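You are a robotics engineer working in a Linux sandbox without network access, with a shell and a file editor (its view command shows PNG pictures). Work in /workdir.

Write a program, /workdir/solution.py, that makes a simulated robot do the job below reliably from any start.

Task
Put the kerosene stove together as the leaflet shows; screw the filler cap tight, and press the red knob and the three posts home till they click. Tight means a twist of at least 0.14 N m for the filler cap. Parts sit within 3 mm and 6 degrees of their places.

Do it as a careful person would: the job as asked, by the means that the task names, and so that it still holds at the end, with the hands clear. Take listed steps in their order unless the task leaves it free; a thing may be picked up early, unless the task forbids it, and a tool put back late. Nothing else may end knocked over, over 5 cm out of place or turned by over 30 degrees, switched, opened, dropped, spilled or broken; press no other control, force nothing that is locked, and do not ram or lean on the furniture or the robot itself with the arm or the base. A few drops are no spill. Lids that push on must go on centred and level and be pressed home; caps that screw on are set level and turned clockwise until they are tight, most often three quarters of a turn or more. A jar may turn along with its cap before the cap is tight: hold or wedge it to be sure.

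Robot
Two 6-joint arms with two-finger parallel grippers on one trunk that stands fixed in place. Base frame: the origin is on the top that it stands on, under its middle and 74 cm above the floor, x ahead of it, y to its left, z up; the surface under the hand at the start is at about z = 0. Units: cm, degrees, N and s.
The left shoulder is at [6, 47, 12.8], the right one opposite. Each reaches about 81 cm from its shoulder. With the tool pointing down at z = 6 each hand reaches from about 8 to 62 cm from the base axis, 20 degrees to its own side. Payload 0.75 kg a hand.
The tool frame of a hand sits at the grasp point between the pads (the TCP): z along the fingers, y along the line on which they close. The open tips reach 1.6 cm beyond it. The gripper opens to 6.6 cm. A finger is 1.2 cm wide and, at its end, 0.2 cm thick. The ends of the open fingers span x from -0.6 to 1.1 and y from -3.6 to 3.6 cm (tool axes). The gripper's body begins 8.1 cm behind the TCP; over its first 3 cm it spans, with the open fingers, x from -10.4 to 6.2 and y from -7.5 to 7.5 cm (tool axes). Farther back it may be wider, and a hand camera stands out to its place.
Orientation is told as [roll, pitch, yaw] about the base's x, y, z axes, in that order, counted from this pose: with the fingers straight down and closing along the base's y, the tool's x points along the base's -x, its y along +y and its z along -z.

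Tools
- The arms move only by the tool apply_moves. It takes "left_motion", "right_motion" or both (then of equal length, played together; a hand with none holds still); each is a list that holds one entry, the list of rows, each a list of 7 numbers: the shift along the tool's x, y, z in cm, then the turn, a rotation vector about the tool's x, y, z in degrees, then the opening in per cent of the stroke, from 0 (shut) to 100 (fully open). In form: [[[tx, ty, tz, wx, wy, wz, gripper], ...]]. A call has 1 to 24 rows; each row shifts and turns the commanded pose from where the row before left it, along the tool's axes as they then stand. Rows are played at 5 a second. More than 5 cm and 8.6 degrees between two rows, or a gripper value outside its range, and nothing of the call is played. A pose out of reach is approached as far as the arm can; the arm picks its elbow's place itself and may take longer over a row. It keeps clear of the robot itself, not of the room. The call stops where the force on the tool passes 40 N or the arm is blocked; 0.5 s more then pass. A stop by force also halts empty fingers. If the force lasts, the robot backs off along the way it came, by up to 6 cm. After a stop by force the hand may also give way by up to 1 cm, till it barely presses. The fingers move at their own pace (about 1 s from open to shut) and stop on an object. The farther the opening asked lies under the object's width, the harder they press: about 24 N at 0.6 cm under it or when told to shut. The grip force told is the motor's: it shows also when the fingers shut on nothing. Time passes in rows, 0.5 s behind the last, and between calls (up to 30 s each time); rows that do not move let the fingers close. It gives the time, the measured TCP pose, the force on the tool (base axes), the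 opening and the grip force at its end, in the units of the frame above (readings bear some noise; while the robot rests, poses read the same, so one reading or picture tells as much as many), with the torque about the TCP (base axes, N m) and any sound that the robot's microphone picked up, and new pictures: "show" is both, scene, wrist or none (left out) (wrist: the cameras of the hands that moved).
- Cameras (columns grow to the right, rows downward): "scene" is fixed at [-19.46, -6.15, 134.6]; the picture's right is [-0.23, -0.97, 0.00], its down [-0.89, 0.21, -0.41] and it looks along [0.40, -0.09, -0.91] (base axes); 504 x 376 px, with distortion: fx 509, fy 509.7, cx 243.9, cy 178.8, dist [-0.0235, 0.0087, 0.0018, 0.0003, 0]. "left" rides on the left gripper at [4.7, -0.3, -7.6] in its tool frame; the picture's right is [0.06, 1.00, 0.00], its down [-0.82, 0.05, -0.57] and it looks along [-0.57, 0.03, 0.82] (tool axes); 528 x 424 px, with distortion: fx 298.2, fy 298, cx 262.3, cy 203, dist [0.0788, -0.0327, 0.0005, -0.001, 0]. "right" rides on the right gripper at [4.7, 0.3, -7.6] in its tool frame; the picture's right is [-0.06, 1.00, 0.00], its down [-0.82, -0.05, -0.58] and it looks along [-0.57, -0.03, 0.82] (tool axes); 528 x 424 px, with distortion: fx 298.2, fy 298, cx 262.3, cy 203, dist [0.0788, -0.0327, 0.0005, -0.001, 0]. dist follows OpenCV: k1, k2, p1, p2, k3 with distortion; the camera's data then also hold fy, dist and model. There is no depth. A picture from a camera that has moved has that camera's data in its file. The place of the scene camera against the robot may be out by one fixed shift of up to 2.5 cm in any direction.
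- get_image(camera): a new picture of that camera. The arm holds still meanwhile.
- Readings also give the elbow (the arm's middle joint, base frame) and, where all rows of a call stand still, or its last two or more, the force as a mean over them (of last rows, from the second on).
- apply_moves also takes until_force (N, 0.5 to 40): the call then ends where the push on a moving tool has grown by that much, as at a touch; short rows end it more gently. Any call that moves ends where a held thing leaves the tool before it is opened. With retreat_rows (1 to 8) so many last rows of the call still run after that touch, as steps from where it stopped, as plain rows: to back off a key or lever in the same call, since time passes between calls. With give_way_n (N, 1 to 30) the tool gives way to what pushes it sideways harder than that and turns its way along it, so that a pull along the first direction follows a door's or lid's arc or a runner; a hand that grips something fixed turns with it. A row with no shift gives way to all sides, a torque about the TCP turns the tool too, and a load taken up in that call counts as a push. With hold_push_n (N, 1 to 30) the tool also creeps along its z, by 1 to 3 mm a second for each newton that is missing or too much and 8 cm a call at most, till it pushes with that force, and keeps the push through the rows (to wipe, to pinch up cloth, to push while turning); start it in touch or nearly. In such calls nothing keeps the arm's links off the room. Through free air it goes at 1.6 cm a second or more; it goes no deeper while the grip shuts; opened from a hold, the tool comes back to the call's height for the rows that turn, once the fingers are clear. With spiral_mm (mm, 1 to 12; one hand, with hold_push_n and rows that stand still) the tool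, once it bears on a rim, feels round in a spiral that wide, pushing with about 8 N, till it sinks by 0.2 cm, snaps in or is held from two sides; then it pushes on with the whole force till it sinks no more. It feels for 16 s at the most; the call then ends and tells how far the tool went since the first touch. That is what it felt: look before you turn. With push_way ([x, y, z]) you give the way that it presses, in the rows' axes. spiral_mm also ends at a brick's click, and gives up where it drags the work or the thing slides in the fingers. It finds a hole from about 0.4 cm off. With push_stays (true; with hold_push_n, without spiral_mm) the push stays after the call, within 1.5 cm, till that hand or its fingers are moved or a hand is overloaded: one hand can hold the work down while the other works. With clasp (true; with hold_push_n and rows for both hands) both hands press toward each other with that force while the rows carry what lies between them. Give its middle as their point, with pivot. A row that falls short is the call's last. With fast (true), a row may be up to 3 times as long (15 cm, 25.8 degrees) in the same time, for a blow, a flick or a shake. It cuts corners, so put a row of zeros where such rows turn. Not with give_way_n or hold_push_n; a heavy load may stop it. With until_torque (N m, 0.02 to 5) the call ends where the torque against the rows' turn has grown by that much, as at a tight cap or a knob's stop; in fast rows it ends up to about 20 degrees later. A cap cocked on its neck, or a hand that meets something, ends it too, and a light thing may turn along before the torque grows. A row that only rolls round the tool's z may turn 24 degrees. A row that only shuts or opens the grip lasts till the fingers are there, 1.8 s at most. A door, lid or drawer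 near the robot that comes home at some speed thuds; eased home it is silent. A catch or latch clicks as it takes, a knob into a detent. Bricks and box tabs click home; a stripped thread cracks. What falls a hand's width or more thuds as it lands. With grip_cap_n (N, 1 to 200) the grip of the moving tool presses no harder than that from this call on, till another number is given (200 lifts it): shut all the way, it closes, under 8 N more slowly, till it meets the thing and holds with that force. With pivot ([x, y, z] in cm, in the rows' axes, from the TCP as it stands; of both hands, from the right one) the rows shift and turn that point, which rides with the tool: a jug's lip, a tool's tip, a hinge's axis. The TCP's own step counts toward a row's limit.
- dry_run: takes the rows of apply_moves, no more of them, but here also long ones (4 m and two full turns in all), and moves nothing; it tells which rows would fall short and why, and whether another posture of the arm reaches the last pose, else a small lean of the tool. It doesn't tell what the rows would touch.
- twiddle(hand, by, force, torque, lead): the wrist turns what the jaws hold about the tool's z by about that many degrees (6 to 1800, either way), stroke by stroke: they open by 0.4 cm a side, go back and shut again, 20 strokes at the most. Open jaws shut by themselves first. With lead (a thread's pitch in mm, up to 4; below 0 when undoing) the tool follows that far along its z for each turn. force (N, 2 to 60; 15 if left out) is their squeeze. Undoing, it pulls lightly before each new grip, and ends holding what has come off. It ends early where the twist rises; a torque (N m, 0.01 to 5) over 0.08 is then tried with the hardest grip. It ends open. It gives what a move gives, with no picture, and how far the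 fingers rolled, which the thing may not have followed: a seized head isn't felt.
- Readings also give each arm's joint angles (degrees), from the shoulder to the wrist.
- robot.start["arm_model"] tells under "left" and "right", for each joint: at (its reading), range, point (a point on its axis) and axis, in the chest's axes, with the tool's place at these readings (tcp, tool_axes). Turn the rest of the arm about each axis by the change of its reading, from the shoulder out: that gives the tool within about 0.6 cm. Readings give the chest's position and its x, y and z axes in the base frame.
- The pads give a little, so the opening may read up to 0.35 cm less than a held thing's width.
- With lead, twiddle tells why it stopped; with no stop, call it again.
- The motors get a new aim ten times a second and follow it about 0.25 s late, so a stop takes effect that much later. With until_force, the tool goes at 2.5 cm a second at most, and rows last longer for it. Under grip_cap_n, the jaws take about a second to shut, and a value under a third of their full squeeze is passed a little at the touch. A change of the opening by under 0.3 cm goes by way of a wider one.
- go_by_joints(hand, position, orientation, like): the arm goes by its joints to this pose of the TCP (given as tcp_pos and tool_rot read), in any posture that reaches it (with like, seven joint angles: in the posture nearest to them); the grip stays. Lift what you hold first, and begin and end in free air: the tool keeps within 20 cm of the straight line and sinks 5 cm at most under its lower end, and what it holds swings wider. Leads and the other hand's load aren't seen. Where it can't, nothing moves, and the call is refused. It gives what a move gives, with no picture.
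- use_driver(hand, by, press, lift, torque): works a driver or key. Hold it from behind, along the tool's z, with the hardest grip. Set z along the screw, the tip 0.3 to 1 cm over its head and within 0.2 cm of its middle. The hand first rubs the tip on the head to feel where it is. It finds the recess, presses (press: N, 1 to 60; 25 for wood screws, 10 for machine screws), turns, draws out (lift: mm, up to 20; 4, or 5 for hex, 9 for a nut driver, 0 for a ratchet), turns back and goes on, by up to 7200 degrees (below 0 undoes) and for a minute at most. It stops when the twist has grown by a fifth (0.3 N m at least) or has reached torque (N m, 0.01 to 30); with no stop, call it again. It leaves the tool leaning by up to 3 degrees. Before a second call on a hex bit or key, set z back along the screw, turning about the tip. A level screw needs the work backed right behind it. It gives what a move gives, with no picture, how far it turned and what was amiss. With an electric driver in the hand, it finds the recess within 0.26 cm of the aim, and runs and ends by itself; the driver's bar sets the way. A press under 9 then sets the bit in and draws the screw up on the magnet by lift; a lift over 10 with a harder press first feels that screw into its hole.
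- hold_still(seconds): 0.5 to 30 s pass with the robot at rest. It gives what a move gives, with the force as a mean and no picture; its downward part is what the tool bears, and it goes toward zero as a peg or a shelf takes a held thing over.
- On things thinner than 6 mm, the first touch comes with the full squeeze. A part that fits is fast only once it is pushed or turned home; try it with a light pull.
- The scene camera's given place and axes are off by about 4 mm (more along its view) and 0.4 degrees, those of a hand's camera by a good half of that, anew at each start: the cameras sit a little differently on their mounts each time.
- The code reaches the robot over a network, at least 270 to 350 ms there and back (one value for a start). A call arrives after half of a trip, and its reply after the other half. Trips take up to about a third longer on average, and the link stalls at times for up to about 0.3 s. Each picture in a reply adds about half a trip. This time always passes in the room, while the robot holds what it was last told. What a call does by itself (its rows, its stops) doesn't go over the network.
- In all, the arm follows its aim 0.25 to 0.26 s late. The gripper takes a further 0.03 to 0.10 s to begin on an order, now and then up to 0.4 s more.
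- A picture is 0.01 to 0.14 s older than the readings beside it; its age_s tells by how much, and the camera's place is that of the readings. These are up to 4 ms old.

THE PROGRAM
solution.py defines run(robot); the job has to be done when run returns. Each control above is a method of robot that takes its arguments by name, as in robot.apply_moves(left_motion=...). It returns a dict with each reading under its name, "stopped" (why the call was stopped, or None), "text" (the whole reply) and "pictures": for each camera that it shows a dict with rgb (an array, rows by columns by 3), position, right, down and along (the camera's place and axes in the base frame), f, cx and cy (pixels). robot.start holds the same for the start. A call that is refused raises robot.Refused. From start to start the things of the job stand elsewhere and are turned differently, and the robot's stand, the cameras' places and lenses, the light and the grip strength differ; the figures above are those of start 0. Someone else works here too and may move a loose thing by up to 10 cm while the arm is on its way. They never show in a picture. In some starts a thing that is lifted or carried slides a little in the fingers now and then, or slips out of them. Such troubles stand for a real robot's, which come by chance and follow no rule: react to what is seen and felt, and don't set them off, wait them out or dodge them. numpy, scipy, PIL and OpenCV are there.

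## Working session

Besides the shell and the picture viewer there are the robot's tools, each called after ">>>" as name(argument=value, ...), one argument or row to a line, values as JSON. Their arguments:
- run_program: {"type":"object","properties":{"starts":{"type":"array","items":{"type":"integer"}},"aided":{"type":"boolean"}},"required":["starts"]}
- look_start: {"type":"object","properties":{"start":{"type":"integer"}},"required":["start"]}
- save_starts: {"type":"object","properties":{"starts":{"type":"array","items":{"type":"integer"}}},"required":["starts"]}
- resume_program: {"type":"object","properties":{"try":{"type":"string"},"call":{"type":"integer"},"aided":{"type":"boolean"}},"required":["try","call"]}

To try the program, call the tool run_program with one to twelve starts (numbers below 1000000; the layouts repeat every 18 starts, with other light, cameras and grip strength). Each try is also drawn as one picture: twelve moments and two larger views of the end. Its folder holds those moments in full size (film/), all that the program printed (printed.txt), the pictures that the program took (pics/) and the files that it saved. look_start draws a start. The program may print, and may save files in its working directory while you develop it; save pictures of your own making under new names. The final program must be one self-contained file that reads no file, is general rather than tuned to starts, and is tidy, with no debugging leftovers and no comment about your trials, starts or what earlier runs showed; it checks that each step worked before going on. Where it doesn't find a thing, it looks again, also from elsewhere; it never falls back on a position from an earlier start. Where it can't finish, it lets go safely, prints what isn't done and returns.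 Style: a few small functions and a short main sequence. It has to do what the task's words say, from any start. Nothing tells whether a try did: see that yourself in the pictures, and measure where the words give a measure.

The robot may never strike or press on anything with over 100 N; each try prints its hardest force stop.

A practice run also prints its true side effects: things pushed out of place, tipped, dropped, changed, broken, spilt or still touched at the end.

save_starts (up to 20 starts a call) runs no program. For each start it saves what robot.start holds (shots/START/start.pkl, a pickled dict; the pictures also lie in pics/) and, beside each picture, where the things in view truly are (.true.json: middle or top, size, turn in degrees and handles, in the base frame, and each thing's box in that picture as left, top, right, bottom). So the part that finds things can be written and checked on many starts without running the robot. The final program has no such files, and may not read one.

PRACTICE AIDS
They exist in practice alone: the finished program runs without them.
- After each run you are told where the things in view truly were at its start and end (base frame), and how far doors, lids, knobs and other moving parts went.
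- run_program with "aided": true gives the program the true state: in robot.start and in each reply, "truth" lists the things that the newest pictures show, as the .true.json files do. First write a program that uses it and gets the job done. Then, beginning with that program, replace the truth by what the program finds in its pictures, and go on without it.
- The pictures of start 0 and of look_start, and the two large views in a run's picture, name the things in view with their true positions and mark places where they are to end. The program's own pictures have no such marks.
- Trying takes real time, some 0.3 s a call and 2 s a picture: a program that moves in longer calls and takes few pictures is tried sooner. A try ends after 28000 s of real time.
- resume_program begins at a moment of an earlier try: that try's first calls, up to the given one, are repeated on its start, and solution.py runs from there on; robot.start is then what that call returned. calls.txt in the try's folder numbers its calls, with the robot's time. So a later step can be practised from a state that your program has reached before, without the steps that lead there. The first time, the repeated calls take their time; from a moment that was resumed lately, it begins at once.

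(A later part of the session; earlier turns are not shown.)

View /workdir/v/m0.png

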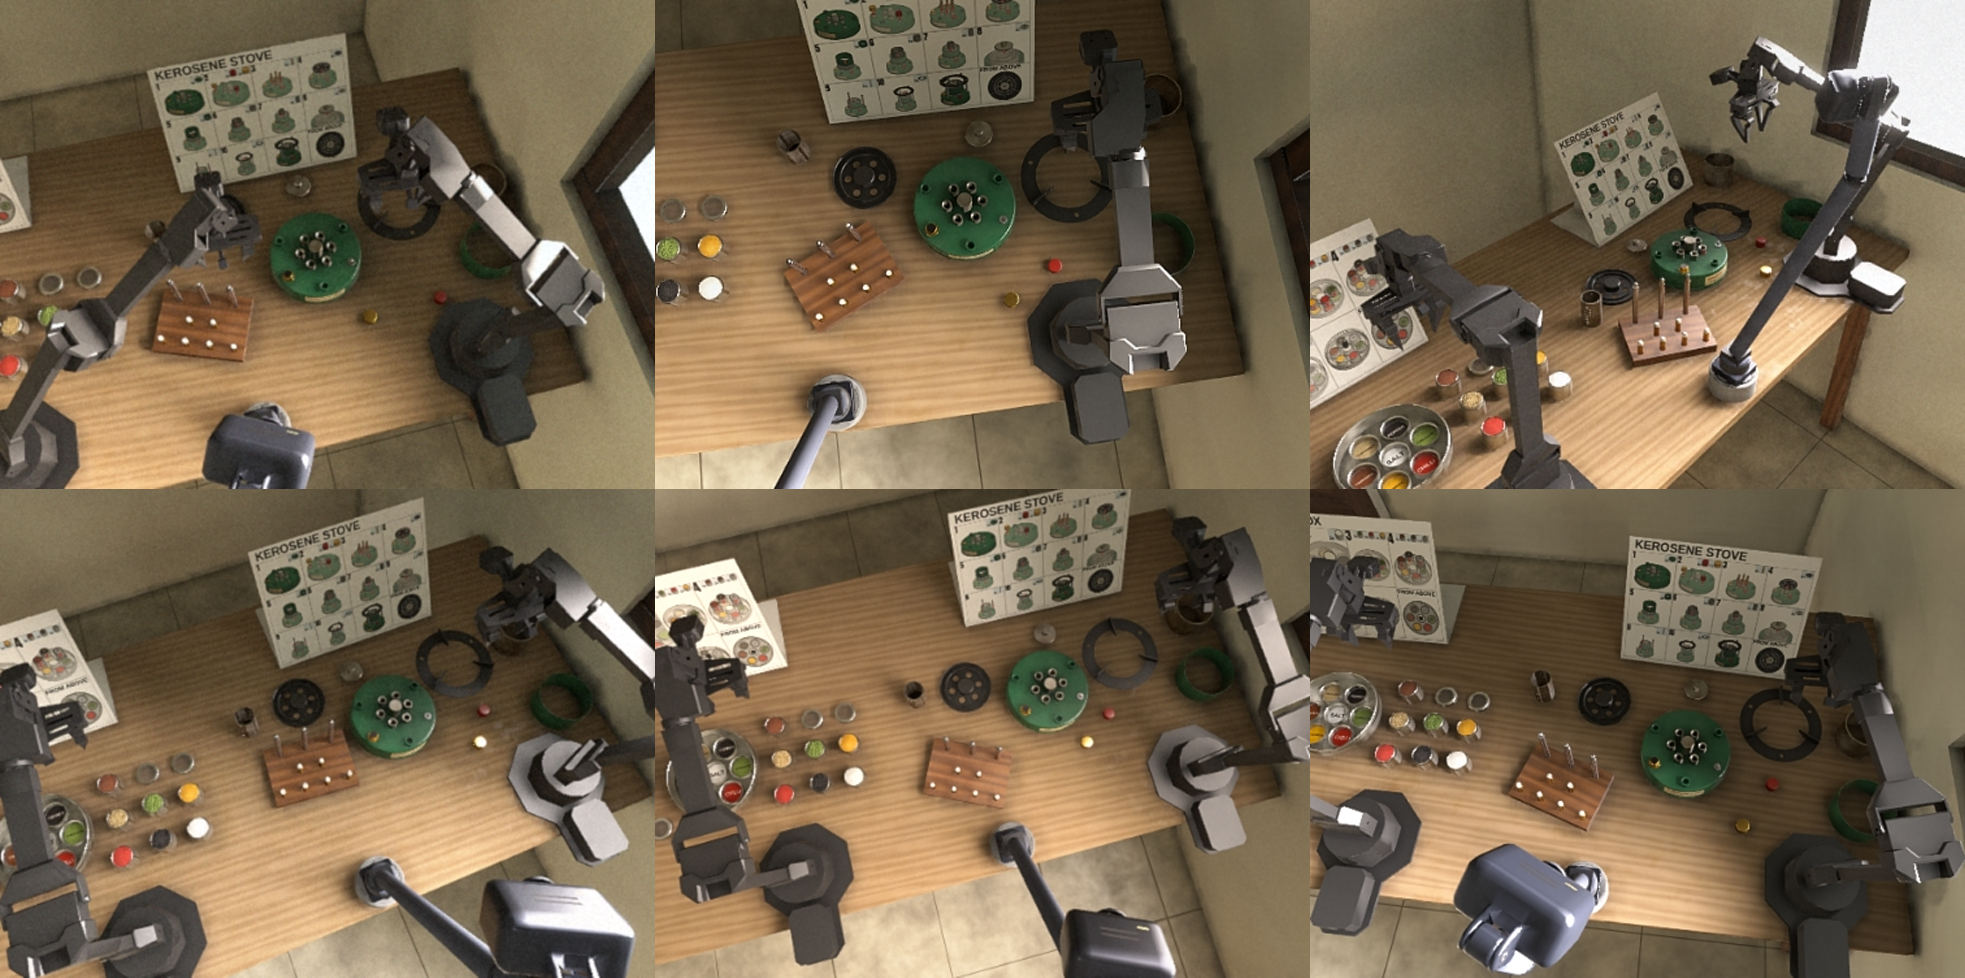

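View /workdir/v/m1.png

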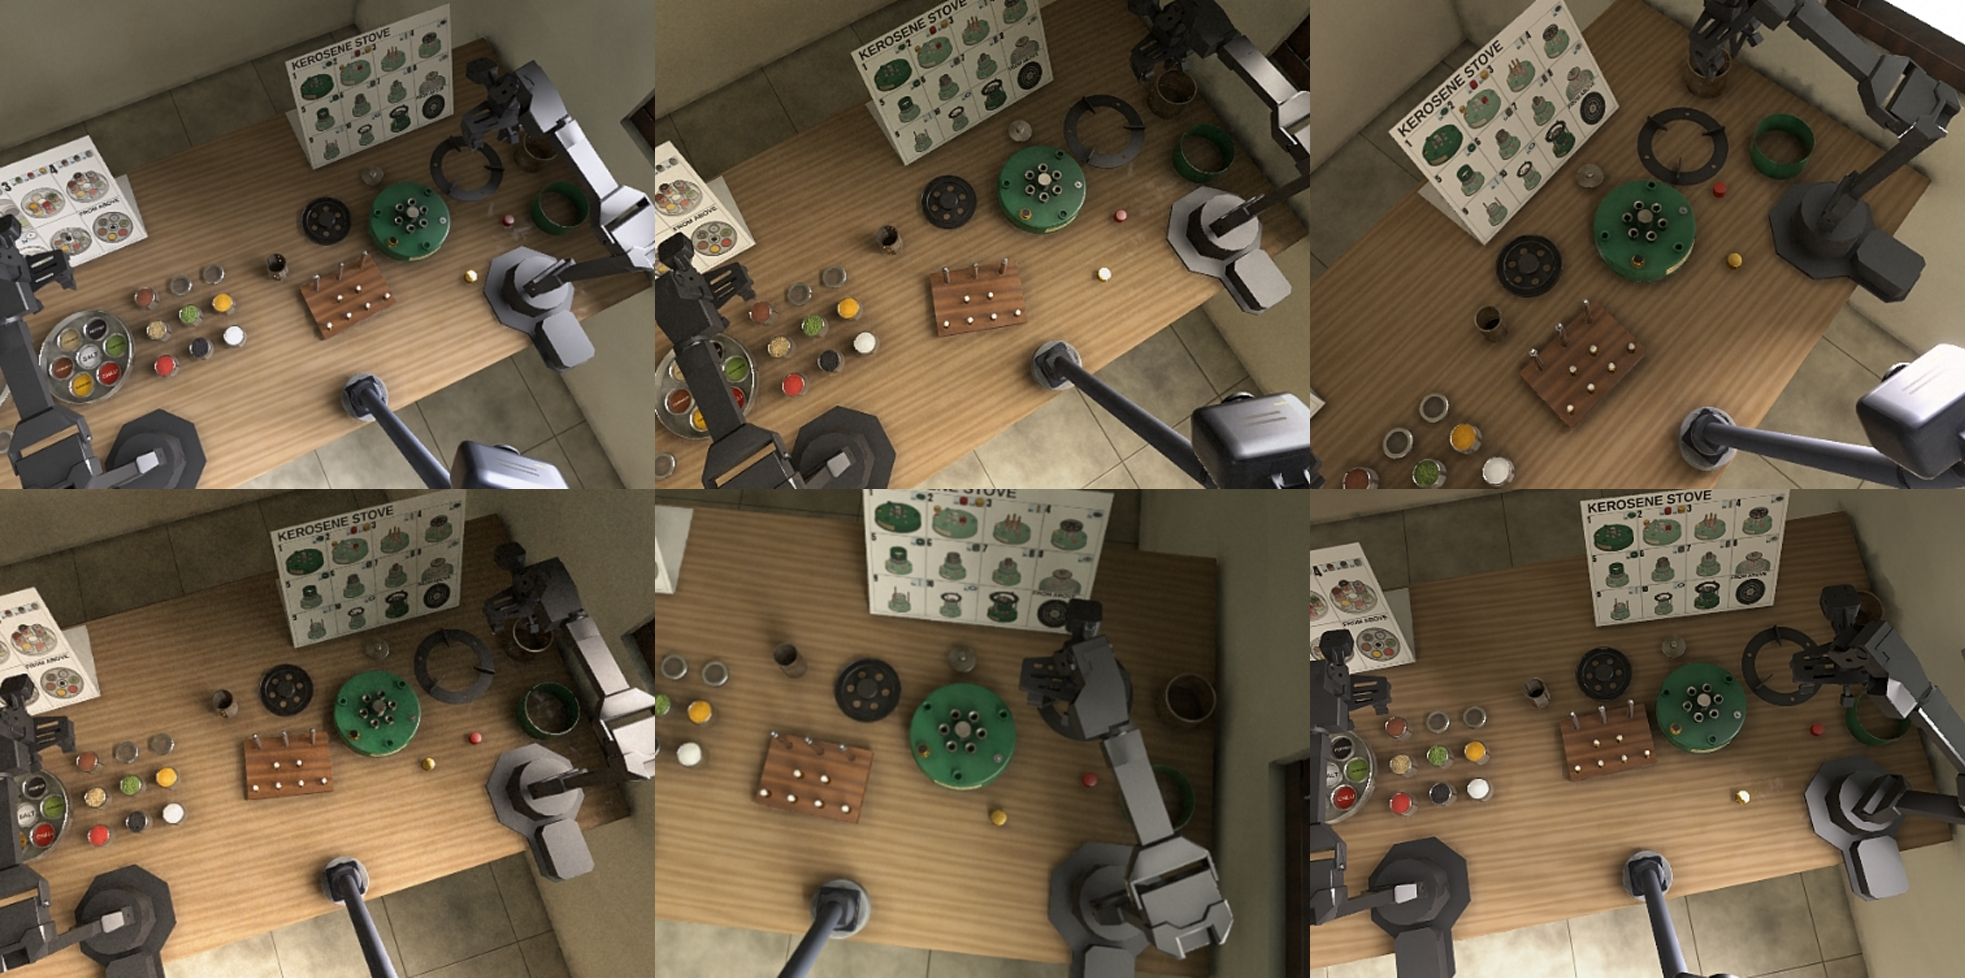

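View /workdir/v/m2.png

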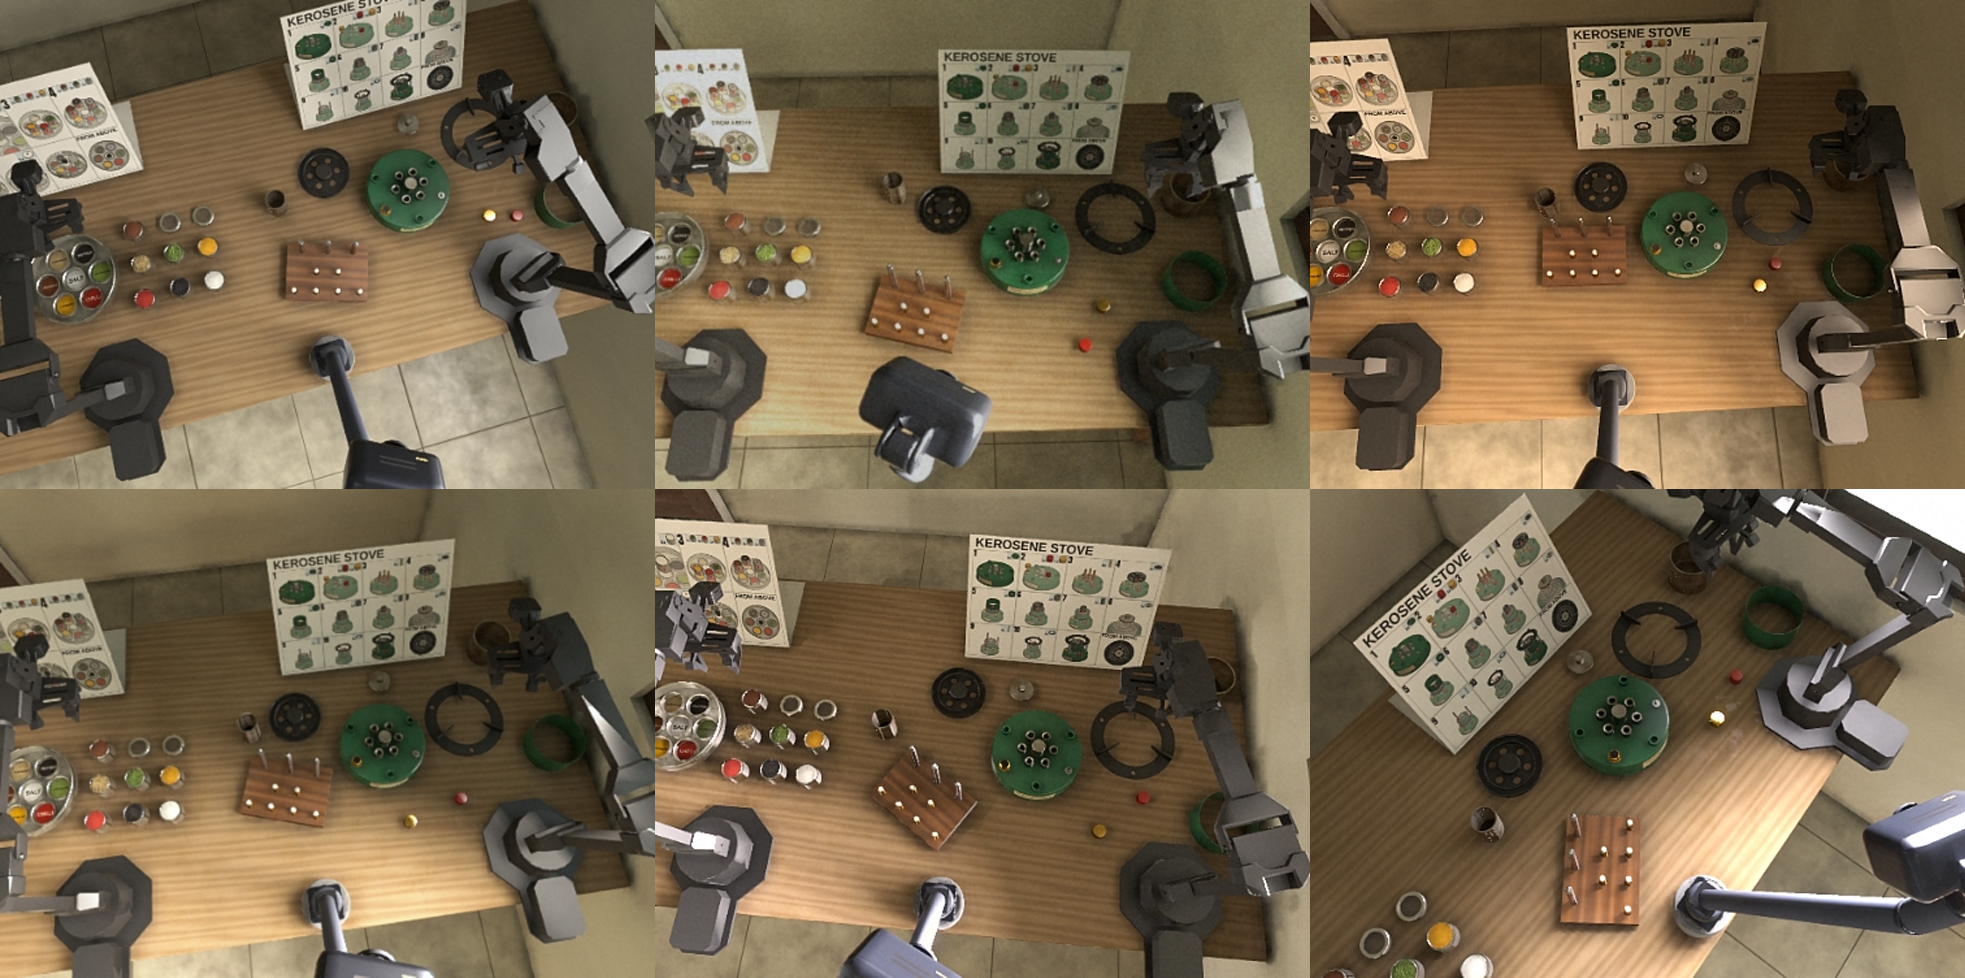

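>>> look_start(
  start=9,
)

```text
clock: 0.0
left_tcp_pos: [39.49, 47.14, 20.26]
left_tool_rot: [0.0, 1.0, 0.1]
left_force: [-0.4, -0.5, 0.2]
left_moment: [-0.02, 0.04, 0.02]
left_width: 6.59
left_grip_force: 0.0
left_joint angles: [-0.2, -3.7, 0.0, 99.3, 0.0, 85.5, -0.2]
left_elbow: [10.0, 47.0, 43.11]
right_tcp_pos: [39.43, -46.87, 20.2]
right_tool_rot: [-0.1, 1.2, 0.0]
right_force: [-0.7, -1.2, 0.1]
right_moment: [-0.04, -0.01, 0.03]
right_width: 6.59
right_grip_force: 0.2
right_joint angles: [0.3, -3.7, 0.0, 99.4, -0.1, 85.5, 0.3]
right_elbow: [10.01, -47.01, 43.11]
chest position: [0.01, 0.0, 12.8]
chest axes: [[1.0, 0.0, 0.0], [0.0, 1.0, 0.0], [0.0, 0.0, 1.0]]
pictures: runs/002_start9/pics/000_scene.png, runs/002_start9/pics/000_right.png, runs/002_start9/pics/000_left.png
```

```bash
cd /workdir; python3 - <<'E'
import json
for s in [4,9,12]:
    d=json.load(open(f'shots/{s}/pics/000_scene.true.json'))
    for t in d['things']: print(s,t)
E
grep -l "filler" shots/*/pics/*.true.json
```

```text
4 {'name': 'stove tank', 'centre': [33.0, -18.0, 4.3], 'size': [19.7, 19.7, 8.6], 'yaw': -90.0, 'tilt': 0, 'foot_top_z': [0.0, 8.6], 'box': [269, 124, 334, 187]}
4 {'name': 'burner plate', 'centre': [39.6, 0.9, 1.0], 'size': [12.9, 12.9, 2.0], 'yaw': -89.0, 'tilt': 0, 'foot_top_z': [0.0, 2.0], 'box': [218, 133, 258, 172]}
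4 {'name': 'narrow sleeve', 'centre': [39.7, 13.3, 3.6], 'size': [4.8, 4.8, 7.2], 'yaw': 83.0, 'tilt': 0, 'foot_top_z': [0.0, 7.2], 'box': [191, 147, 209, 169]}
4 {'name': 'wide sleeve', 'centre': [43.5, -58.7, 3.6], 'size': [9.2, 9.2, 7.2], 'yaw': 79.0, 'tilt': 0, 'foot_top_z': [0.0, 7.2], 'box': [392, 81, 430, 113]}
4 {'name': 'heat shield', 'centre': [27.3, -56.7, 3.0], 'size': [12.1, 12.1, 6.0], 'yaw': 99.0, 'tilt': 0, 'foot_top_z': [0.0, 6.0], 'box': [399, 121, 445, 164]}
4 {'name': 'flame spreader', 'centre': [48.4, -22.3, 1.2], 'size': [5.6, 5.6, 2.4], 'yaw': 82.0, 'tilt': 0, 'foot_top_z': [0.0, 2.4], 'box': [291, 103, 308, 119]}
4 {'name': 'pot ring', 'centre': [38.7, -39.4, 1.2], 'size': [19.2, 19.0, 2.4], 'yaw': -90.0, 'tilt': 0, 'foot_top_z': [0.0, 2.4], 'box': [328, 98, 388, 154]}
4 {'name': 'steel post', 'centre': [25.3, 8.9, 7.2], 'size': [1.2, 1.2, 13.3], 'yaw': 65.0, 'tilt': 0, 'foot_top_z': [0.5, 13.8], 'box': [221, 190, 227, 202]}
4 {'name': 'steel post', 'centre': [22.8, 3.5, 7.2], 'size': [1.2, 1.2, 13.3], 'yaw': 65.0, 'tilt': 0, 'foot_top_z': [0.5, 13.8], 'box': [242, 194, 246, 205]}
4 {'name': 'steel post', 'centre': [20.2, -1.9, 7.2], 'size': [1.2, 1.2, 13.3], 'yaw': 65.0, 'tilt': 0, 'foot_top_z': [0.5, 13.8], 'box': [261, 198, 267, 209]}
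4 {'name': 'filler cap', 'centre': [18.6, -24.0, 0.9], 'size': [2.8, 2.8, 1.8], 'yaw': 65.0, 'tilt': 0, 'foot_top_z': [0.0, 1.8], 'box': [327, 190, 337, 200]}
4 {'name': 'wick knob', 'centre': [24.0, -31.4, 1.0], 'size': [2.6, 2.6, 2.0], 'yaw': 110.0, 'tilt': 0, 'foot_top_z': [0.0, 2.0], 'box': [344, 169, 354, 178]}
4 {'name': 'cinnamon cup', 'centre': [40.7, 47.5, 2.0], 'size': [4.8, 4.8, 4.0], 'yaw': 90.0, 'tilt': 0, 'foot_top_z': [0.0, 4.0], 'box': [85, 175, 104, 192]}
4 {'name': 'coriander cup', 'centre': [32.3, 47.2, 2.0], 'size': [4.8, 4.8, 4.0], 'yaw': 90.0, 'tilt': 0, 'foot_top_z': [0.0, 4.0], 'box': [90, 200, 109, 217]}
4 {'name': 'cardamom cup', 'centre': [32.7, 39.2, 2.0], 'size': [4.8, 4.8, 4.0], 'yaw': 90.0, 'tilt': 0, 'foot_top_z': [0.0, 4.0], 'box': [115, 192, 134, 209]}
4 {'name': 'cup lid', 'centre': [41.0, 39.3, 0.6], 'size': [5.0, 5.0, 1.2], 'yaw': 90.0, 'tilt': 0, 'foot_top_z': [0.0, 1.2], 'box': [113, 169, 130, 185]}
9 {'name': 'stove tank', 'centre': [33.0, -18.0, 4.3], 'size': [19.7, 19.7, 8.6], 'yaw': -90.0, 'tilt': 0, 'foot_top_z': [0.0, 8.6], 'box': [256, 139, 324, 207]}
9 {'name': 'wick tube', 'centre': [24.0, 12.9, 3.1], 'size': [1.2, 1.2, 5.1], 'yaw': 79.0, 'tilt': 0, 'foot_top_z': [0.5, 5.6], 'box': [194, 228, 200, 233]}
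9 {'name': 'wick tube', 'centre': [27.5, 7.2, 3.1], 'size': [1.2, 1.2, 5.1], 'yaw': 79.0, 'tilt': 0, 'foot_top_z': [0.5, 5.6], 'box': [211, 210, 216, 216]}
9 {'name': 'wick tube', 'centre': [26.6, 2.2, 3.1], 'size': [1.2, 1.2, 5.1], 'yaw': 79.0, 'tilt': 0, 'foot_top_z': [0.5, 5.6], 'box': [228, 209, 233, 214]}
9 {'name': 'burner plate', 'centre': [45.0, 0.3, 1.0], 'size': [12.9, 12.9, 2.0], 'yaw': -87.0, 'tilt': 0, 'foot_top_z': [0.0, 2.0], 'box': [199, 135, 241, 175]}
9 {'name': 'narrow sleeve', 'centre': [44.7, 14.7, 3.6], 'size': [4.8, 4.8, 7.2], 'yaw': 60.0, 'tilt': 0, 'foot_top_z': [0.0, 7.2], 'box': [163, 154, 183, 176]}
9 {'name': 'wide sleeve', 'centre': [39.9, -57.9, 3.6], 'size': [9.2, 9.2, 7.2], 'yaw': 78.0, 'tilt': 0, 'foot_top_z': [0.0, 7.2], 'box': [387, 99, 425, 134]}
9 {'name': 'heat shield', 'centre': [22.1, -55.6, 3.0], 'size': [12.1, 12.1, 6.0], 'yaw': 120.0, 'tilt': 0, 'foot_top_z': [0.0, 6.0], 'box': [397, 148, 446, 193]}
9 {'name': 'flame spreader', 'centre': [48.6, -23.6, 1.2], 'size': [5.6, 5.6, 2.4], 'yaw': 69.0, 'tilt': 0, 'foot_top_z': [0.0, 2.4], 'box': [281, 114, 299, 131]}
9 {'name': 'pot ring', 'centre': [39.5, -40.0, 1.2], 'size': [19.2, 19.0, 2.4], 'yaw': -90.0, 'tilt': 0, 'foot_top_z': [0.0, 2.4], 'box': [318, 106, 381, 165]}
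9 {'name': 'steel post', 'centre': [33.1, 9.7, 7.2], 'size': [1.2, 1.2, 13.3], 'yaw': 79.0, 'tilt': 0, 'foot_top_z': [0.5, 13.8], 'box': [194, 188, 202, 201]}
9 {'name': 'steel post', 'centre': [32.0, 3.8, 7.2], 'size': [1.2, 1.2, 13.3], 'yaw': 79.0, 'tilt': 0, 'foot_top_z': [0.5, 13.8], 'box': [216, 186, 223, 198]}
9 {'name': 'steel post', 'centre': [30.9, -2.1, 7.2], 'size': [1.2, 1.2, 13.3], 'yaw': 79.0, 'tilt': 0, 'foot_top_z': [0.5, 13.8], 'box': [238, 184, 242, 197]}
9 {'name': 'filler cap', 'centre': [18.7, -25.8, 0.9], 'size': [2.8, 2.8, 1.8], 'yaw': 99.0, 'tilt': 0, 'foot_top_z': [0.0, 1.8], 'box': [324, 207, 335, 217]}
9 {'name': 'wick knob', 'centre': [21.2, -38.2, 1.0], 'size': [2.6, 2.6, 2.0], 'yaw': 78.0, 'tilt': 0, 'foot_top_z': [0.0, 2.0], 'box': [360, 186, 371, 197]}
9 {'name': 'cinnamon cup', 'centre': [40.7, 47.5, 2.0], 'size': [4.8, 4.8, 4.0], 'yaw': 90.0, 'tilt': 0, 'foot_top_z': [0.0, 4.0], 'box': [59, 202, 80, 220]}
12 {'name': 'stove tank', 'centre': [33.0, -28.0, 4.3], 'size': [19.7, 19.7, 8.6], 'yaw': -90.0, 'tilt': 0, 'foot_top_z': [0.0, 8.6], 'box': [280, 114, 346, 179]}
12 {'name': 'burner plate', 'centre': [43.3, -10.0, 1.0], 'size': [12.9, 12.9, 2.0], 'yaw': -94.0, 'tilt': 0, 'foot_top_z': [0.0, 2.0], 'box': [229, 114, 268, 152]}
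12 {'name': 'narrow sleeve', 'centre': [37.9, 3.1, 3.6], 'size': [4.8, 4.8, 7.2], 'yaw': 126.0, 'tilt': 0, 'foot_top_z': [0.0, 7.2], 'box': [204, 146, 221, 167]}
12 {'name': 'wide sleeve', 'centre': [41.7, -68.2, 3.6], 'size': [9.2, 9.2, 7.2], 'yaw': 106.0, 'tilt': 0, 'foot_top_z': [0.0, 7.2], 'box': [420, 70, 444, 98]}
12 {'name': 'heat shield', 'centre': [20.3, -63.4, 3.0], 'size': [12.1, 12.1, 6.0], 'yaw': 87.0, 'tilt': 0, 'foot_top_z': [0.0, 6.0], 'box': [410, 138, 448, 176]}
12 {'name': 'flame spreader', 'centre': [50.0, -33.9, 1.2], 'size': [5.6, 5.6, 2.4], 'yaw': 91.0, 'tilt': 0, 'foot_top_z': [0.0, 2.4], 'box': [305, 87, 323, 103]}
12 {'name': 'pot ring', 'centre': [43.0, -50.3, 1.2], 'size': [19.2, 19.0, 2.4], 'yaw': -88.0, 'tilt': 0, 'foot_top_z': [0.0, 2.4], 'box': [339, 75, 392, 131]}
12 {'name': 'steel post', 'centre': [25.5, 0.2, 7.2], 'size': [1.2, 1.2, 13.3], 'yaw': 73.0, 'tilt': 0, 'foot_top_z': [0.5, 13.8], 'box': [229, 184, 235, 195]}
12 {'name': 'steel post', 'centre': [23.8, -5.6, 7.2], 'size': [1.2, 1.2, 13.3], 'yaw': 73.0, 'tilt': 0, 'foot_top_z': [0.5, 13.8], 'box': [250, 185, 254, 196]}
12 {'name': 'steel post', 'centre': [22.0, -11.3, 7.2], 'size': [1.2, 1.2, 13.3], 'yaw': 73.0, 'tilt': 0, 'foot_top_z': [0.5, 13.8], 'box': [269, 186, 276, 196]}
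12 {'name': 'filler cap', 'centre': [22.1, -45.6, 0.9], 'size': [2.8, 2.8, 1.8], 'yaw': 111.0, 'tilt': 0, 'foot_top_z': [0.0, 1.8], 'box': [371, 161, 381, 171]}
12 {'name': 'wick knob', 'centre': [20.3, -52.0, 1.0], 'size': [2.6, 2.6, 2.0], 'yaw': 84.0, 'tilt': 0, 'foot_top_z': [0.0, 2.0], 'box': [392, 161, 402, 170]}
12 {'name': 'cinnamon cup', 'centre': [40.7, 37.5, 2.0], 'size': [4.8, 4.8, 4.0], 'yaw': 90.0, 'tilt': 0, 'foot_top_z': [0.0, 4.0], 'box': [95, 170, 114, 187]}
12 {'name': 'round spice box', 'centre': [33.5, 54.0, 1.8], 'size': [21.5, 21.5, 3.5], 'yaw': -90.0, 'tilt': 0, 'foot_top_z': [0.0, 3.5], 'box': [24, 180, 92, 250]}
12 {'name': 'coriander cup', 'centre': [32.3, 37.2, 2.0], 'size': [4.8, 4.8, 4.0], 'yaw': 90.0, 'tilt': 0, 'foot_top_z': [0.0, 4.0], 'box': [101, 195, 120, 212]}
12 {'name': 'chilli cup', 'centre': [24.0, 38.0, 2.0], 'size': [4.8, 4.8, 4.0], 'yaw': 90.0, 'tilt': 0, 'foot_top_z': [0.0, 4.0], 'box': [104, 222, 123, 239]}
shots/12/pics/000_left.true.json
shots/12/pics/000_right.true.json
shots/12/pics/000_scene.true.json
shots/4/pics/000_left.true.json
shots/4/pics/000_right.true.json
shots/4/pics/000_scene.true.json
shots/6/pics/000_left.true.json
shots/6/pics/000_right.true.json
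shots/6/pics/000_scene.true.json
shots/9/pics/000_left.true.json
shots/9/pics/000_right.true.json
shots/9/pics/000_scene.true.json
```

View /workdir/runs/002_start9/pics/000_scene.png

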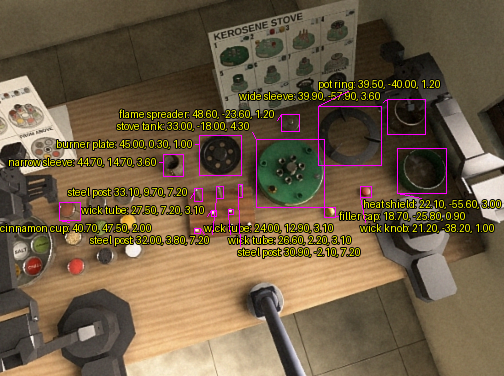

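```bash
cd /workdir; mkdir -p dev; cat > dev/base0.py <<'E'
import numpy as np, pickle, os, time, cv2
from scipy.spatial.transform import Rotation as Rot
R0=np.diag([-1.,1,-1])
def rot(r,p,y): return Rot.from_euler('xyz',[r,p,y],degrees=True).as_matrix()@R0
def rpy(R): return Rot.from_matrix(R@R0).as_euler('xyz',degrees=True)
LOG=[]
class Arm:
    def __init__(s,robot,side):
        s.robot=robot; s.side=side; s.r=robot.start; s.p,s.R=s.meas(); s.g=100
    def meas(s): return np.array(s.r[s.side+'_tcp_pos']),rot(*s.r[s.side+'_tool_rot'])
    def rows(s,p,R,g,step,ang):
        rv=Rot.from_matrix(s.R.T@R).as_rotvec()
        n=int(max(1,np.ceil(np.linalg.norm(p-s.p)/step),np.ceil(np.degrees(np.linalg.norm(rv))/ang)))
        out=[];Rc=s.R.copy()
        for i in range(n):
            out.append([*(Rc.T@(p-s.p)/n),*np.degrees(rv/n),g]); Rc=Rc@Rot.from_rotvec(rv/n).as_matrix()
        return [[float(x) for x in r] for r in out]
    def go(s,p=None,R=None,g=None,step=3.0,ang=7.0,still=0,show='none',**kw):
        p=s.p if p is None else np.array(p,float); R=s.R if R is None else R
        if g is not None: s.g=g
        rows=s.rows(p,R,s.g,step,ang)+[[0,0,0,0,0,0,s.g]]*still
        for i in range(0,len(rows),24):
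            last=i+24>=len(rows)
            s.r=s.robot.apply_moves(**{s.side+'_motion':[rows[i:i+24]]},show=show if last else 'none',**kw)
            if s.r['stopped']: print('STOPPED',s.r['stopped']); break
        s.p,s.R=p,R
        mp,mR=s.meas()
        print(s.side,'t',s.r['clock'],'cmd',p.round(2),rpy(R).round(1),'err',(mp-p).round(2),np.degrees(Rot.from_matrix(mR@R.T).as_rotvec()).round(1),'F',s.r[s.side+'_force'],'w',s.r[s.side+'_width'],'q',s.r[s.side+'_joint angles'])
        LOG.append(dict(side=s.side,cmd=(p,R,s.g),r=s.r))
        return s.r
def dump():
    pickle.dump(LOG,open('log.pkl','wb'))
E
cat > dev/e1.py <<'E'
def run(robot):
    print(os.getcwd(), os.listdir('.'), os.path.exists('/workdir/dev'))
    a=Arm(robot,'right')
    try:
        for i in range(3): r=a.go(still=2)
        print(r['text']); print(r.keys())
        t=time.time()
        a.go([39,-47,28]); 
        a.go([30,-18,28],rot(0,0,0),show='wrist')
        for i in range(2): r=a.go(still=2)
        a.go([33,-18,20],rot(0,0,0),show='wrist')
        a.go([33,-18,14],rot(0,0,0),show='wrist')
        a.go([30,-18,14],rot(0,0,0),show='wrist')
        a.go([27,-18,14],rot(0,0,0),show='wrist')
        a.go([27,-18,14],rot(0,0,40),show='wrist')
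        a.go([33,-18,14],rot(0,0,80),show='wrist')
        a.go([33,-18,14],rot(0,0,-60),show='wrist')
        a.go([33,-18,20],rot(0,20,0),show='wrist')
        a.go([33,-18,26],rot(0,0,0),show='wrist')
        a.go([42,-18,26],rot(0,-25,0),show='wrist')
        a.go([48,-12,24],rot(0,-25,0),show='wrist')
        a.go([48,-26,24],rot(0,-25,0),show='wrist')
        a.go([48,-26,16],rot(0,-25,0),show='wrist')
        a.go([48,-12,16],rot(0,-25,0),show='wrist')
        a.go([42,-18,22],rot(0,0,0),show='wrist')
        print('real',time.time()-t)
    finally: dump()
E
cat dev/base0.py dev/e1.py > solution.py
```

```text
(no output)
```

>>> run_program(
  starts=[9],
  aided=true,
)

```text
start 9: the program ran to its end; ended at 42 s after 22 calls; force stops 0; side effects: none; picture: runs/003_start9/film.png
truly, at the start (base frame, cm): stove tank middle [33.0, -18.0, 4.3], turned -90.0 degrees; wick tube middle [24.0, 12.9, 3.1], turned 79.0 degrees; wick tube middle [27.5, 7.2, 3.1], turned 79.0 degrees; wick tube middle [26.6, 2.2, 3.1], turned 79.0 degrees; burner plate middle [45.0, 0.3, 1.0], turned -87.0 degrees; narrow sleeve middle [44.7, 14.7, 3.6], turned 60.0 degrees; wide sleeve middle [39.9, -57.9, 3.6], turned 78.0 degrees; heat shield middle [22.1, -55.6, 3.0], turned 120.0 degrees; flame spreader middle [48.6, -23.6, 1.2], turned 69.0 degrees; pot ring middle [39.5, -40.0, 1.2], turned -90.0 degrees; steel post middle [33.1, 9.7, 7.2], turned 79.0 degrees; steel post middle [32.0, 3.8, 7.2], turned 79.0 degrees; steel post middle [30.9, -2.1, 7.2], turned 79.0 degrees; filler cap middle [18.7, -25.8, 0.9], turned 99.0 degrees; wick knob middle [21.2, -38.2, 1.0], turned 78.0 degrees; cinnamon cup middle [40.7, 47.5, 2.0], turned 90.0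 degrees
truly, at the end (base frame, cm): stove tank middle [33.0, -18.0, 4.3], turned -90.0 degrees; wick tube middle [24.0, 12.9, 3.1], turned 79.0 degrees; wick tube middle [27.5, 7.2, 3.1], turned 79.0 degrees; wick tube middle [26.6, 2.2, 3.1], turned 79.0 degrees; burner plate middle [45.0, 0.3, 1.0], turned -87.0 degrees; narrow sleeve middle [44.7, 14.7, 3.6], turned 60.0 degrees; wide sleeve middle [39.9, -57.9, 3.6], turned 78.0 degrees; heat shield middle [22.1, -55.6, 3.0], turned 120.0 degrees; flame spreader middle [48.6, -23.6, 1.2], turned 69.0 degrees; pot ring middle [39.5, -40.0, 1.2], turned -90.0 degrees; steel post middle [33.1, 9.7, 7.2], turned 79.0 degrees; steel post middle [32.0, 3.8, 7.2], turned 79.0 degrees; steel post middle [30.9, -2.1, 7.2], turned 79.0 degrees; filler cap middle [18.7, -25.8, 0.9], turned 99.0 degrees; wick knob middle [21.2, -38.2, 1.0], turned 78.0 degrees; cinnamon cup middle [40.7, 47.5, 2.0], turned 90.0 degrees
8] [-0.8 -0.4 -0. ] F [-0.9, -2.0, -1.5] w 6.59 q [50.6, 4.1, 0.0, 75.4, -0.8, 100.9, 50.4]
right t 12.9 cmd [ 33. -18.  20.] [0. 0. 0.] err [0.01 0.07 0.22] [-0.4 -0.8 -0.1] F [0.7, 0.1, 1.8] w 6.59 q [47.6, 7.2, 0.0, 85.9, -0.8, 86.7, 47.7]
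right t 14.3 cmd [ 33. -18.  14.] [0. 0. 0.] err [-0.02  0.08  0.31] [-0.4 -0.8 -0. ] F [0.7, -0.3, 0.7] w 6.59 q [47.6, 8.8, 0.0, 95.2, -0.8, 75.7, 47.7]
right t 15.5 cmd [ 30. -18.  14.] [0. 0. 0.] err [ 0.12 -0.11 -0.51] [-1.2 -0.2  0.2] F [3.3, 3.0, 0.7] w 6.59 q [50.6, 6.2, 0.0, 100.3, -0.9, 74.3, 50.6]
right t 16.6 cmd [ 27. -18.  14.] [0. 0. 0.] err [ 0.23 -0.11 -0.33] [-1.2 -0.3  0.1] F [1.8, 2.4, -0.1] w 6.59 q [54.2, 2.9, 0.0, 104.2, -0.9, 73.7, 54.2]
right t 18.8 cmd [ 27. -18.  14.] [ 0.  0. 40.] err [ 0.25 -0.15 -0.3 ] [-1.1 -0.5 -0.8] F [2.1, 2.1, 0.4] w 6.59 q [54.2, 2.7, 0.0, 104.4, -1.1, 73.5, 15.3]
right t 21.0 cmd [ 33. -18.  14.] [ 0.  0. 80.] err [-0.22 -0.12 -0.2 ] [-1.  -0.2 -0.4] F [-2.8, -2.4, -0.8] w 6.59 q [47.6, 9.0, 0.0, 96.0, -0.9, 75.6, -31.8]
right t 26.1 cmd [ 33. -18.  14.] [  0.   0. -60.] err [ 0.   -0.13 -0.21] [-1.  -0.3  0.6] F [-1.5, -2.0, 0.8] w 6.59 q [47.4, 9.3, 0.0, 95.6, -0.9, 75.6, 107.0]
right t 28.9 cmd [ 33. -18.  20.] [ 0. 20.  0.] err [-0.13  0.09 -0.27] [-1.1 -0.4 -0.2] F [-3.6, -2.7, -1.5] w 6.59 q [41.3, 17.5, 0.0, 74.6, 12.3, 103.3, 42.8]
right t 30.5 cmd [ 33. -18.  26.] [0. 0. 0.] err [ 0.14  0.03 -0.99] [-1.5  0.7 -0.1] F [0.7, 0.8, -1.2] w 6.59 q [47.1, 8.9, 0.0, 74.6, -0.4, 98.2, 47.1]
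right t 32.5 cmd [ 42. -18.  26.] [  0. -25.   0.] err [-0.13  0.33 -0.23] [-1.1  0.1  0.4] F [1.3, 2.4, 1.4] w 6.59 q [47.1, 8.8, 0.0, 76.7, -18.9, 78.2, 47.7]
right t 34.1 cmd [ 48. -12.  24.] [  0. -25.   0.] err [-0.32 -0.07 -0.43] [-0.9 -0.  -0. ] F [-4.2, -4.2, -3.5] w 6.59 q [46.6, 26.7, 0.0, 54.2, -18.6, 82.4, 46.2]
right t 36.1 cmd [ 48. -26.  24.] [  0. -25.   0.] err [ 0.24  0.3  -0.48] [-0.8  0.4 -0.4] F [3.4, 2.5, 1.3] w 6.59 q [32.5, 8.3, 0.0, 81.5, -14.5, 70.2, 35.2]
right t 37.6 cmd [ 48. -26.  16.] [  0. -25.   0.] err [-0.1   0.25  0.56] [-0.3 -0.4  0.3] F [0.1, 0.8, 1.2] w 6.59 q [32.5, 8.6, 0.0, 94.8, -16.3, 55.9, 38.8]
right t 39.6 cmd [ 48. -12.  16.] [  0. -25.   0.] err [-0.13 -0.24 -0.37] [-1.   0.1  0.1] F [-3.1, -3.5, -1.3] w 6.59 q [46.3, 26.3, 0.0, 70.0, -19.8, 67.8, 50.8]
right t 41.3 cmd [ 42. -18.  22.] [0. 0. 0.] err [ 0.09  0.08 -1.36] [-1.8  0.4 -0.4] F [0.1, 0.6, -1.6] w 6.59 q [39.3, 22.4, 0.0, 63.1, -1.0, 96.0, 39.6]
real 36.53762078285217
```

```bash
cd /workdir; ls runs/003_start9 runs/003_start9/*/; head -50 runs/003_start9/printed.txt; head -20 runs/003_start9/calls.txt
```

```text
runs/003_start9:
calls.txt
film
film.png
log.pkl
pics
printed.txt
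solution.py

runs/003_start9/film/:
00_0s.png
01_6s.png
02_6s.png
03_12s.png
04_17s.png
05_17s.png
06_26s.png
07_26s.png
08_33s.png
09_38s.png
10_38s.png
11_42s.png

runs/003_start9/pics/:
000_left.json
000_left.png
000_right.json
000_right.png
000_scene.json
000_scene.png
006_right.json
006_right.png
010_right.json
010_right.png
011_right.json
011_right.png
012_right.json
012_right.png
013_right.json
013_right.png
015_right.json
015_right.png
016_right.json
016_right.png
017_right.json
017_right.png
019_right.json
019_right.png
020_right.json
020_right.png
021_right.json
021_right.png
023_right.json
023_right.png
024_right.json
024_right.png
025_right.json
025_right.png
027_right.json
027_right.png
028_right.json
028_right.png
/workdir/runs/003_start9 ['.link', 'solution.py', 'printed.txt', 'pics'] True
right t 1.3 cmd [ 39.43 -46.87  20.2 ] [-0.1  1.2  0. ] err [0.   0.03 0.  ] [ 0.1 -0.  -0.1] F [-0.2, -0.5, -0.6] w 6.59 q [0.3, -3.7, 0.0, 99.4, 0.0, 85.5, 0.3]
right t 2.7 cmd [ 39.43 -46.87  20.2 ] [-0.1  1.2  0. ] err [0.   0.03 0.01] [ 0.1 -0.  -0.1] F [-0.1, 0.4, -1.1] w 6.59 q [0.3, -3.7, 0.0, 99.4, 0.0, 85.5, 0.3]
right t 4.1 cmd [ 39.43 -46.87  20.2 ] [-0.1  1.2  0. ] err [0.   0.03 0.01] [ 0.1 -0.  -0.1] F [-0.3, -0.1, 0.4] w 6.59 q [0.2, -3.7, 0.0, 99.4, 0.0, 85.5, 0.3]
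clock: 4.1
left_tcp_pos: [39.48, 47.17, 20.25]
left_tool_rot: [0.1, 1.1, 0.1]
left_force: [0.7, 0.6, 0.4]
left_mean force: [0.59, 0.21, 0.37]
left_moment: [-0.04, -0.02, -0.03]
left_width: 6.59
left_grip_force: 0.0
left_joint angles: [-0.2, -3.7, 0.0, 99.3, -0.1, 85.5, -0.1]
left_elbow: [10.0, 47.0, 43.11]
right_tcp_pos: [39.43, -46.84, 20.21]
right_tool_rot: [0.0, 1.2, -0.1]
right_force: [-0.3, -0.1, 0.4]
right_mean force: [-0.47, 0.27, -0.18]
right_moment: [-0.06, -0.03, 0.0]
right_width: 6.59
right_grip_force: 0.1
right_joint angles: [0.2, -3.7, 0.0, 99.4, 0.0, 85.5, 0.3]
right_elbow: [10.01, -47.01, 43.11]
right joints allow a turn about the tool's z of: [170.0, -170.0]
chest position: [0.01, 0.0, 12.8]
chest axes: [[1.0, 0.0, 0.0], [0.0, 1.0, 0.0], [0.0, 0.0, 1.0]]
dict_keys(['stopped', 'text', 'clock', 'left_tcp_pos', 'left_tool_rot', 'left_force', 'left_mean force', 'left_moment', 'left_width', 'left_grip_force', 'left_joint angles', 'left_elbow', 'right_tcp_pos', 'right_tool_rot', 'right_force', 'right_mean force', 'right_moment', 'right_width', 'right_grip_force', 'right_joint angles', 'right_elbow', "right joints allow a turn about the tool's z of", 'chest position', 'chest axes', 'truth', 'pictures'])
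right t 5.5 cmd [ 39. -47.  28.] [-0.1  1.2  0. ] err [-0.1   0.08 -0.72] [ 0.1  0.9 -0.1] F [-0.2, 0.7, -1.5] w 6.59 q [0.1, -3.9, 0.0, 86.0, 0.0, 100.0, 0.2]
right t 8.5 cmd [ 30. -18.  28.] [0. 0. 0.] err [-0.09 -0.27 -0.25] [-0.7 -0.2  0.2] F [-2.3, -3.9, -2.1] w 6.59 q [50.5, 4.0, 0.0, 75.6, -0.6, 100.9, 50.2]
right t 10.1 cmd [ 30. -18.  28.] [0. 0. 0.] err [ 0.   -0.26 -0.19] [-0.8 -0.4 -0. ] F [-1.4, -1.7, -1.5] w 6.59 q [50.6, 4.1, 0.0, 75.4, -0.8, 100.9, 50.4]
right t 11.5 cmd [ 30. -18.  28.] [0. 0. 0.] err [ 0.   -0.24 -0.18] [-0.8 -0.4 -0. ] F [-0.9, -2.0, -1.5] w 6.59 q [50.6, 4.1, 0.0, 75.4, -0.8, 100.9, 50.4]
right t 12.9 cmd [ 33. -18.  20.] [0. 0. 0.] err [0.01 0.07 0.22] [-0.4 -0.8 -0.1] F [0.7, 0.1, 1.8] w 6.59 q [47.6, 7.2, 0.0, 85.9, -0.8, 86.7, 47.7]
right t 14.3 cmd [ 33. -18.  14.] [0. 0. 0.] err [-0.02  0.08  0.31] [-0.4 -0.8 -0. ] F [0.7, -0.3, 0.7] w 6.59 q [47.6, 8.8, 0.0, 95.2, -0.8, 75.7, 47.7]
right t 15.5 cmd [ 30. -18.  14.] [0. 0. 0.] err [ 0.12 -0.11 -0.51] [-1.2 -0.2  0.2] F [3.3, 3.0, 0.7] w 6.59 q [50.6, 6.2, 0.0, 100.3, -0.9, 74.3, 50.6]
right t 16.6 cmd [ 27. -18.  14.] [0. 0. 0.] err [ 0.23 -0.11 -0.33] [-1.2 -0.3  0.1] F [1.8, 2.4, -0.1] w 6.59 q [54.2, 2.9, 0.0, 104.2, -0.9, 73.7, 54.2]
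right t 18.8 cmd [ 27. -18.  14.] [ 0.  0. 40.] err [ 0.25 -0.15 -0.3 ] [-1.1 -0.5 -0.8] F [2.1, 2.1, 0.4] w 6.59 q [54.2, 2.7, 0.0, 104.4, -1.1, 73.5, 15.3]
right t 21.0 cmd [ 33. -18.  14.] [ 0.  0. 80.] err [-0.22 -0.12 -0.2 ] [-1.  -0.2 -0.4] F [-2.8, -2.4, -0.8] w 6.59 q [47.6, 9.0, 0.0, 96.0, -0.9, 75.6, -31.8]
right t 26.1 cmd [ 33. -18.  14.] [  0.   0. -60.] err [ 0.   -0.13 -0.21] [-1.  -0.3  0.6] F [-1.5, -2.0, 0.8] w 6.59 q [47.4, 9.3, 0.0, 95.6, -0.9, 75.6, 107.0]
right t 28.9 cmd [ 33. -18.  20.] [ 0. 20.  0.] err [-0.13  0.09 -0.27] [-1.1 -0.4 -0.2] F [-3.6, -2.7, -1.5] w 6.59 q [41.3, 17.5, 0.0, 74.6, 12.3, 103.3, 42.8]
right t 30.5 cmd [ 33. -18.  26.] [0. 0. 0.] err [ 0.14  0.03 -0.99] [-1.5  0.7 -0.1] F [0.7, 0.8, -1.2] w 6.59 q [47.1, 8.9, 0.0, 74.6, -0.4, 98.2, 47.1]
right t 32.5 cmd [ 42. -18.  26.] [  0. -25.   0.] err [-0.13  0.33 -0.23] [-1.1  0.1  0.4] F [1.3, 2.4, 1.4] w 6.59 q [47.1, 8.8, 0.0, 76.7, -18.9, 78.2, 47.7]
right t 34.1 cmd [ 48. -12.  24.] [  0. -25.   0.] err [-0.32 -0.07 -0.43] [-0.9 -0.  -0. ] F [-4.2, -4.2, -3.5] w 6.59 q [46.6, 26.7, 0.0, 54.2, -18.6, 82.4, 46.2]
right t 36.1 cmd [ 48. -26.  24.] [  0. -25.   0.] err [ 0.24  0.3  -0.48] [-0.8  0.4 -0.4] F [3.4, 2.5, 1.3] w 6.59 q [32.5, 8.3, 0.0, 81.5, -14.5, 70.2, 35.2]
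right t 37.6 cmd [ 48. -26.  16.] [  0. -25.   0.] err [-0.1   0.25  0.56] [-0.3 -0.4  0.3] F [0.1, 0.8, 1.2] w 6.59 q [32.5, 8.6, 0.0, 94.8, -16.3, 55.9, 38.8]
right t 39.6 cmd [ 48. -12.  16.] [  0. -25.   0.] err [-0.13 -0.24 -0.37] [-1.   0.1  0.1] F [-3.1, -3.5, -1.3] w 6.59 q [46.3, 26.3, 0.0, 70.0, -19.8, 67.8, 50.8]
right t 41.3 cmd [ 42. -18.  22.] [0. 0. 0.] err [ 0.09  0.08 -1.36] [-1.8  0.4 -0.4] F [0.1, 0.6, -1.6] w 6.59 q [39.3, 22.4, 0.0, 63.1, -1.0, 96.0, 39.6]
real 36.53762078285217
1 1.3 s apply_moves
2 2.7 s apply_moves
3 4.1 s apply_moves
4 5.5 s apply_moves
5 8.5 s apply_moves
6 10.1 s apply_moves
7 11.5 s apply_moves
8 12.9 s apply_moves
9 14.3 s apply_moves
10 15.5 s apply_moves
11 16.6 s apply_moves
12 18.8 s apply_moves
13 21.0 s apply_moves
14 26.1 s apply_moves
15 28.9 s apply_moves
16 30.5 s apply_moves
17 32.5 s apply_moves
18 34.1 s apply_moves
19 36.1 s apply_moves
20 37.6 s apply_moves
```

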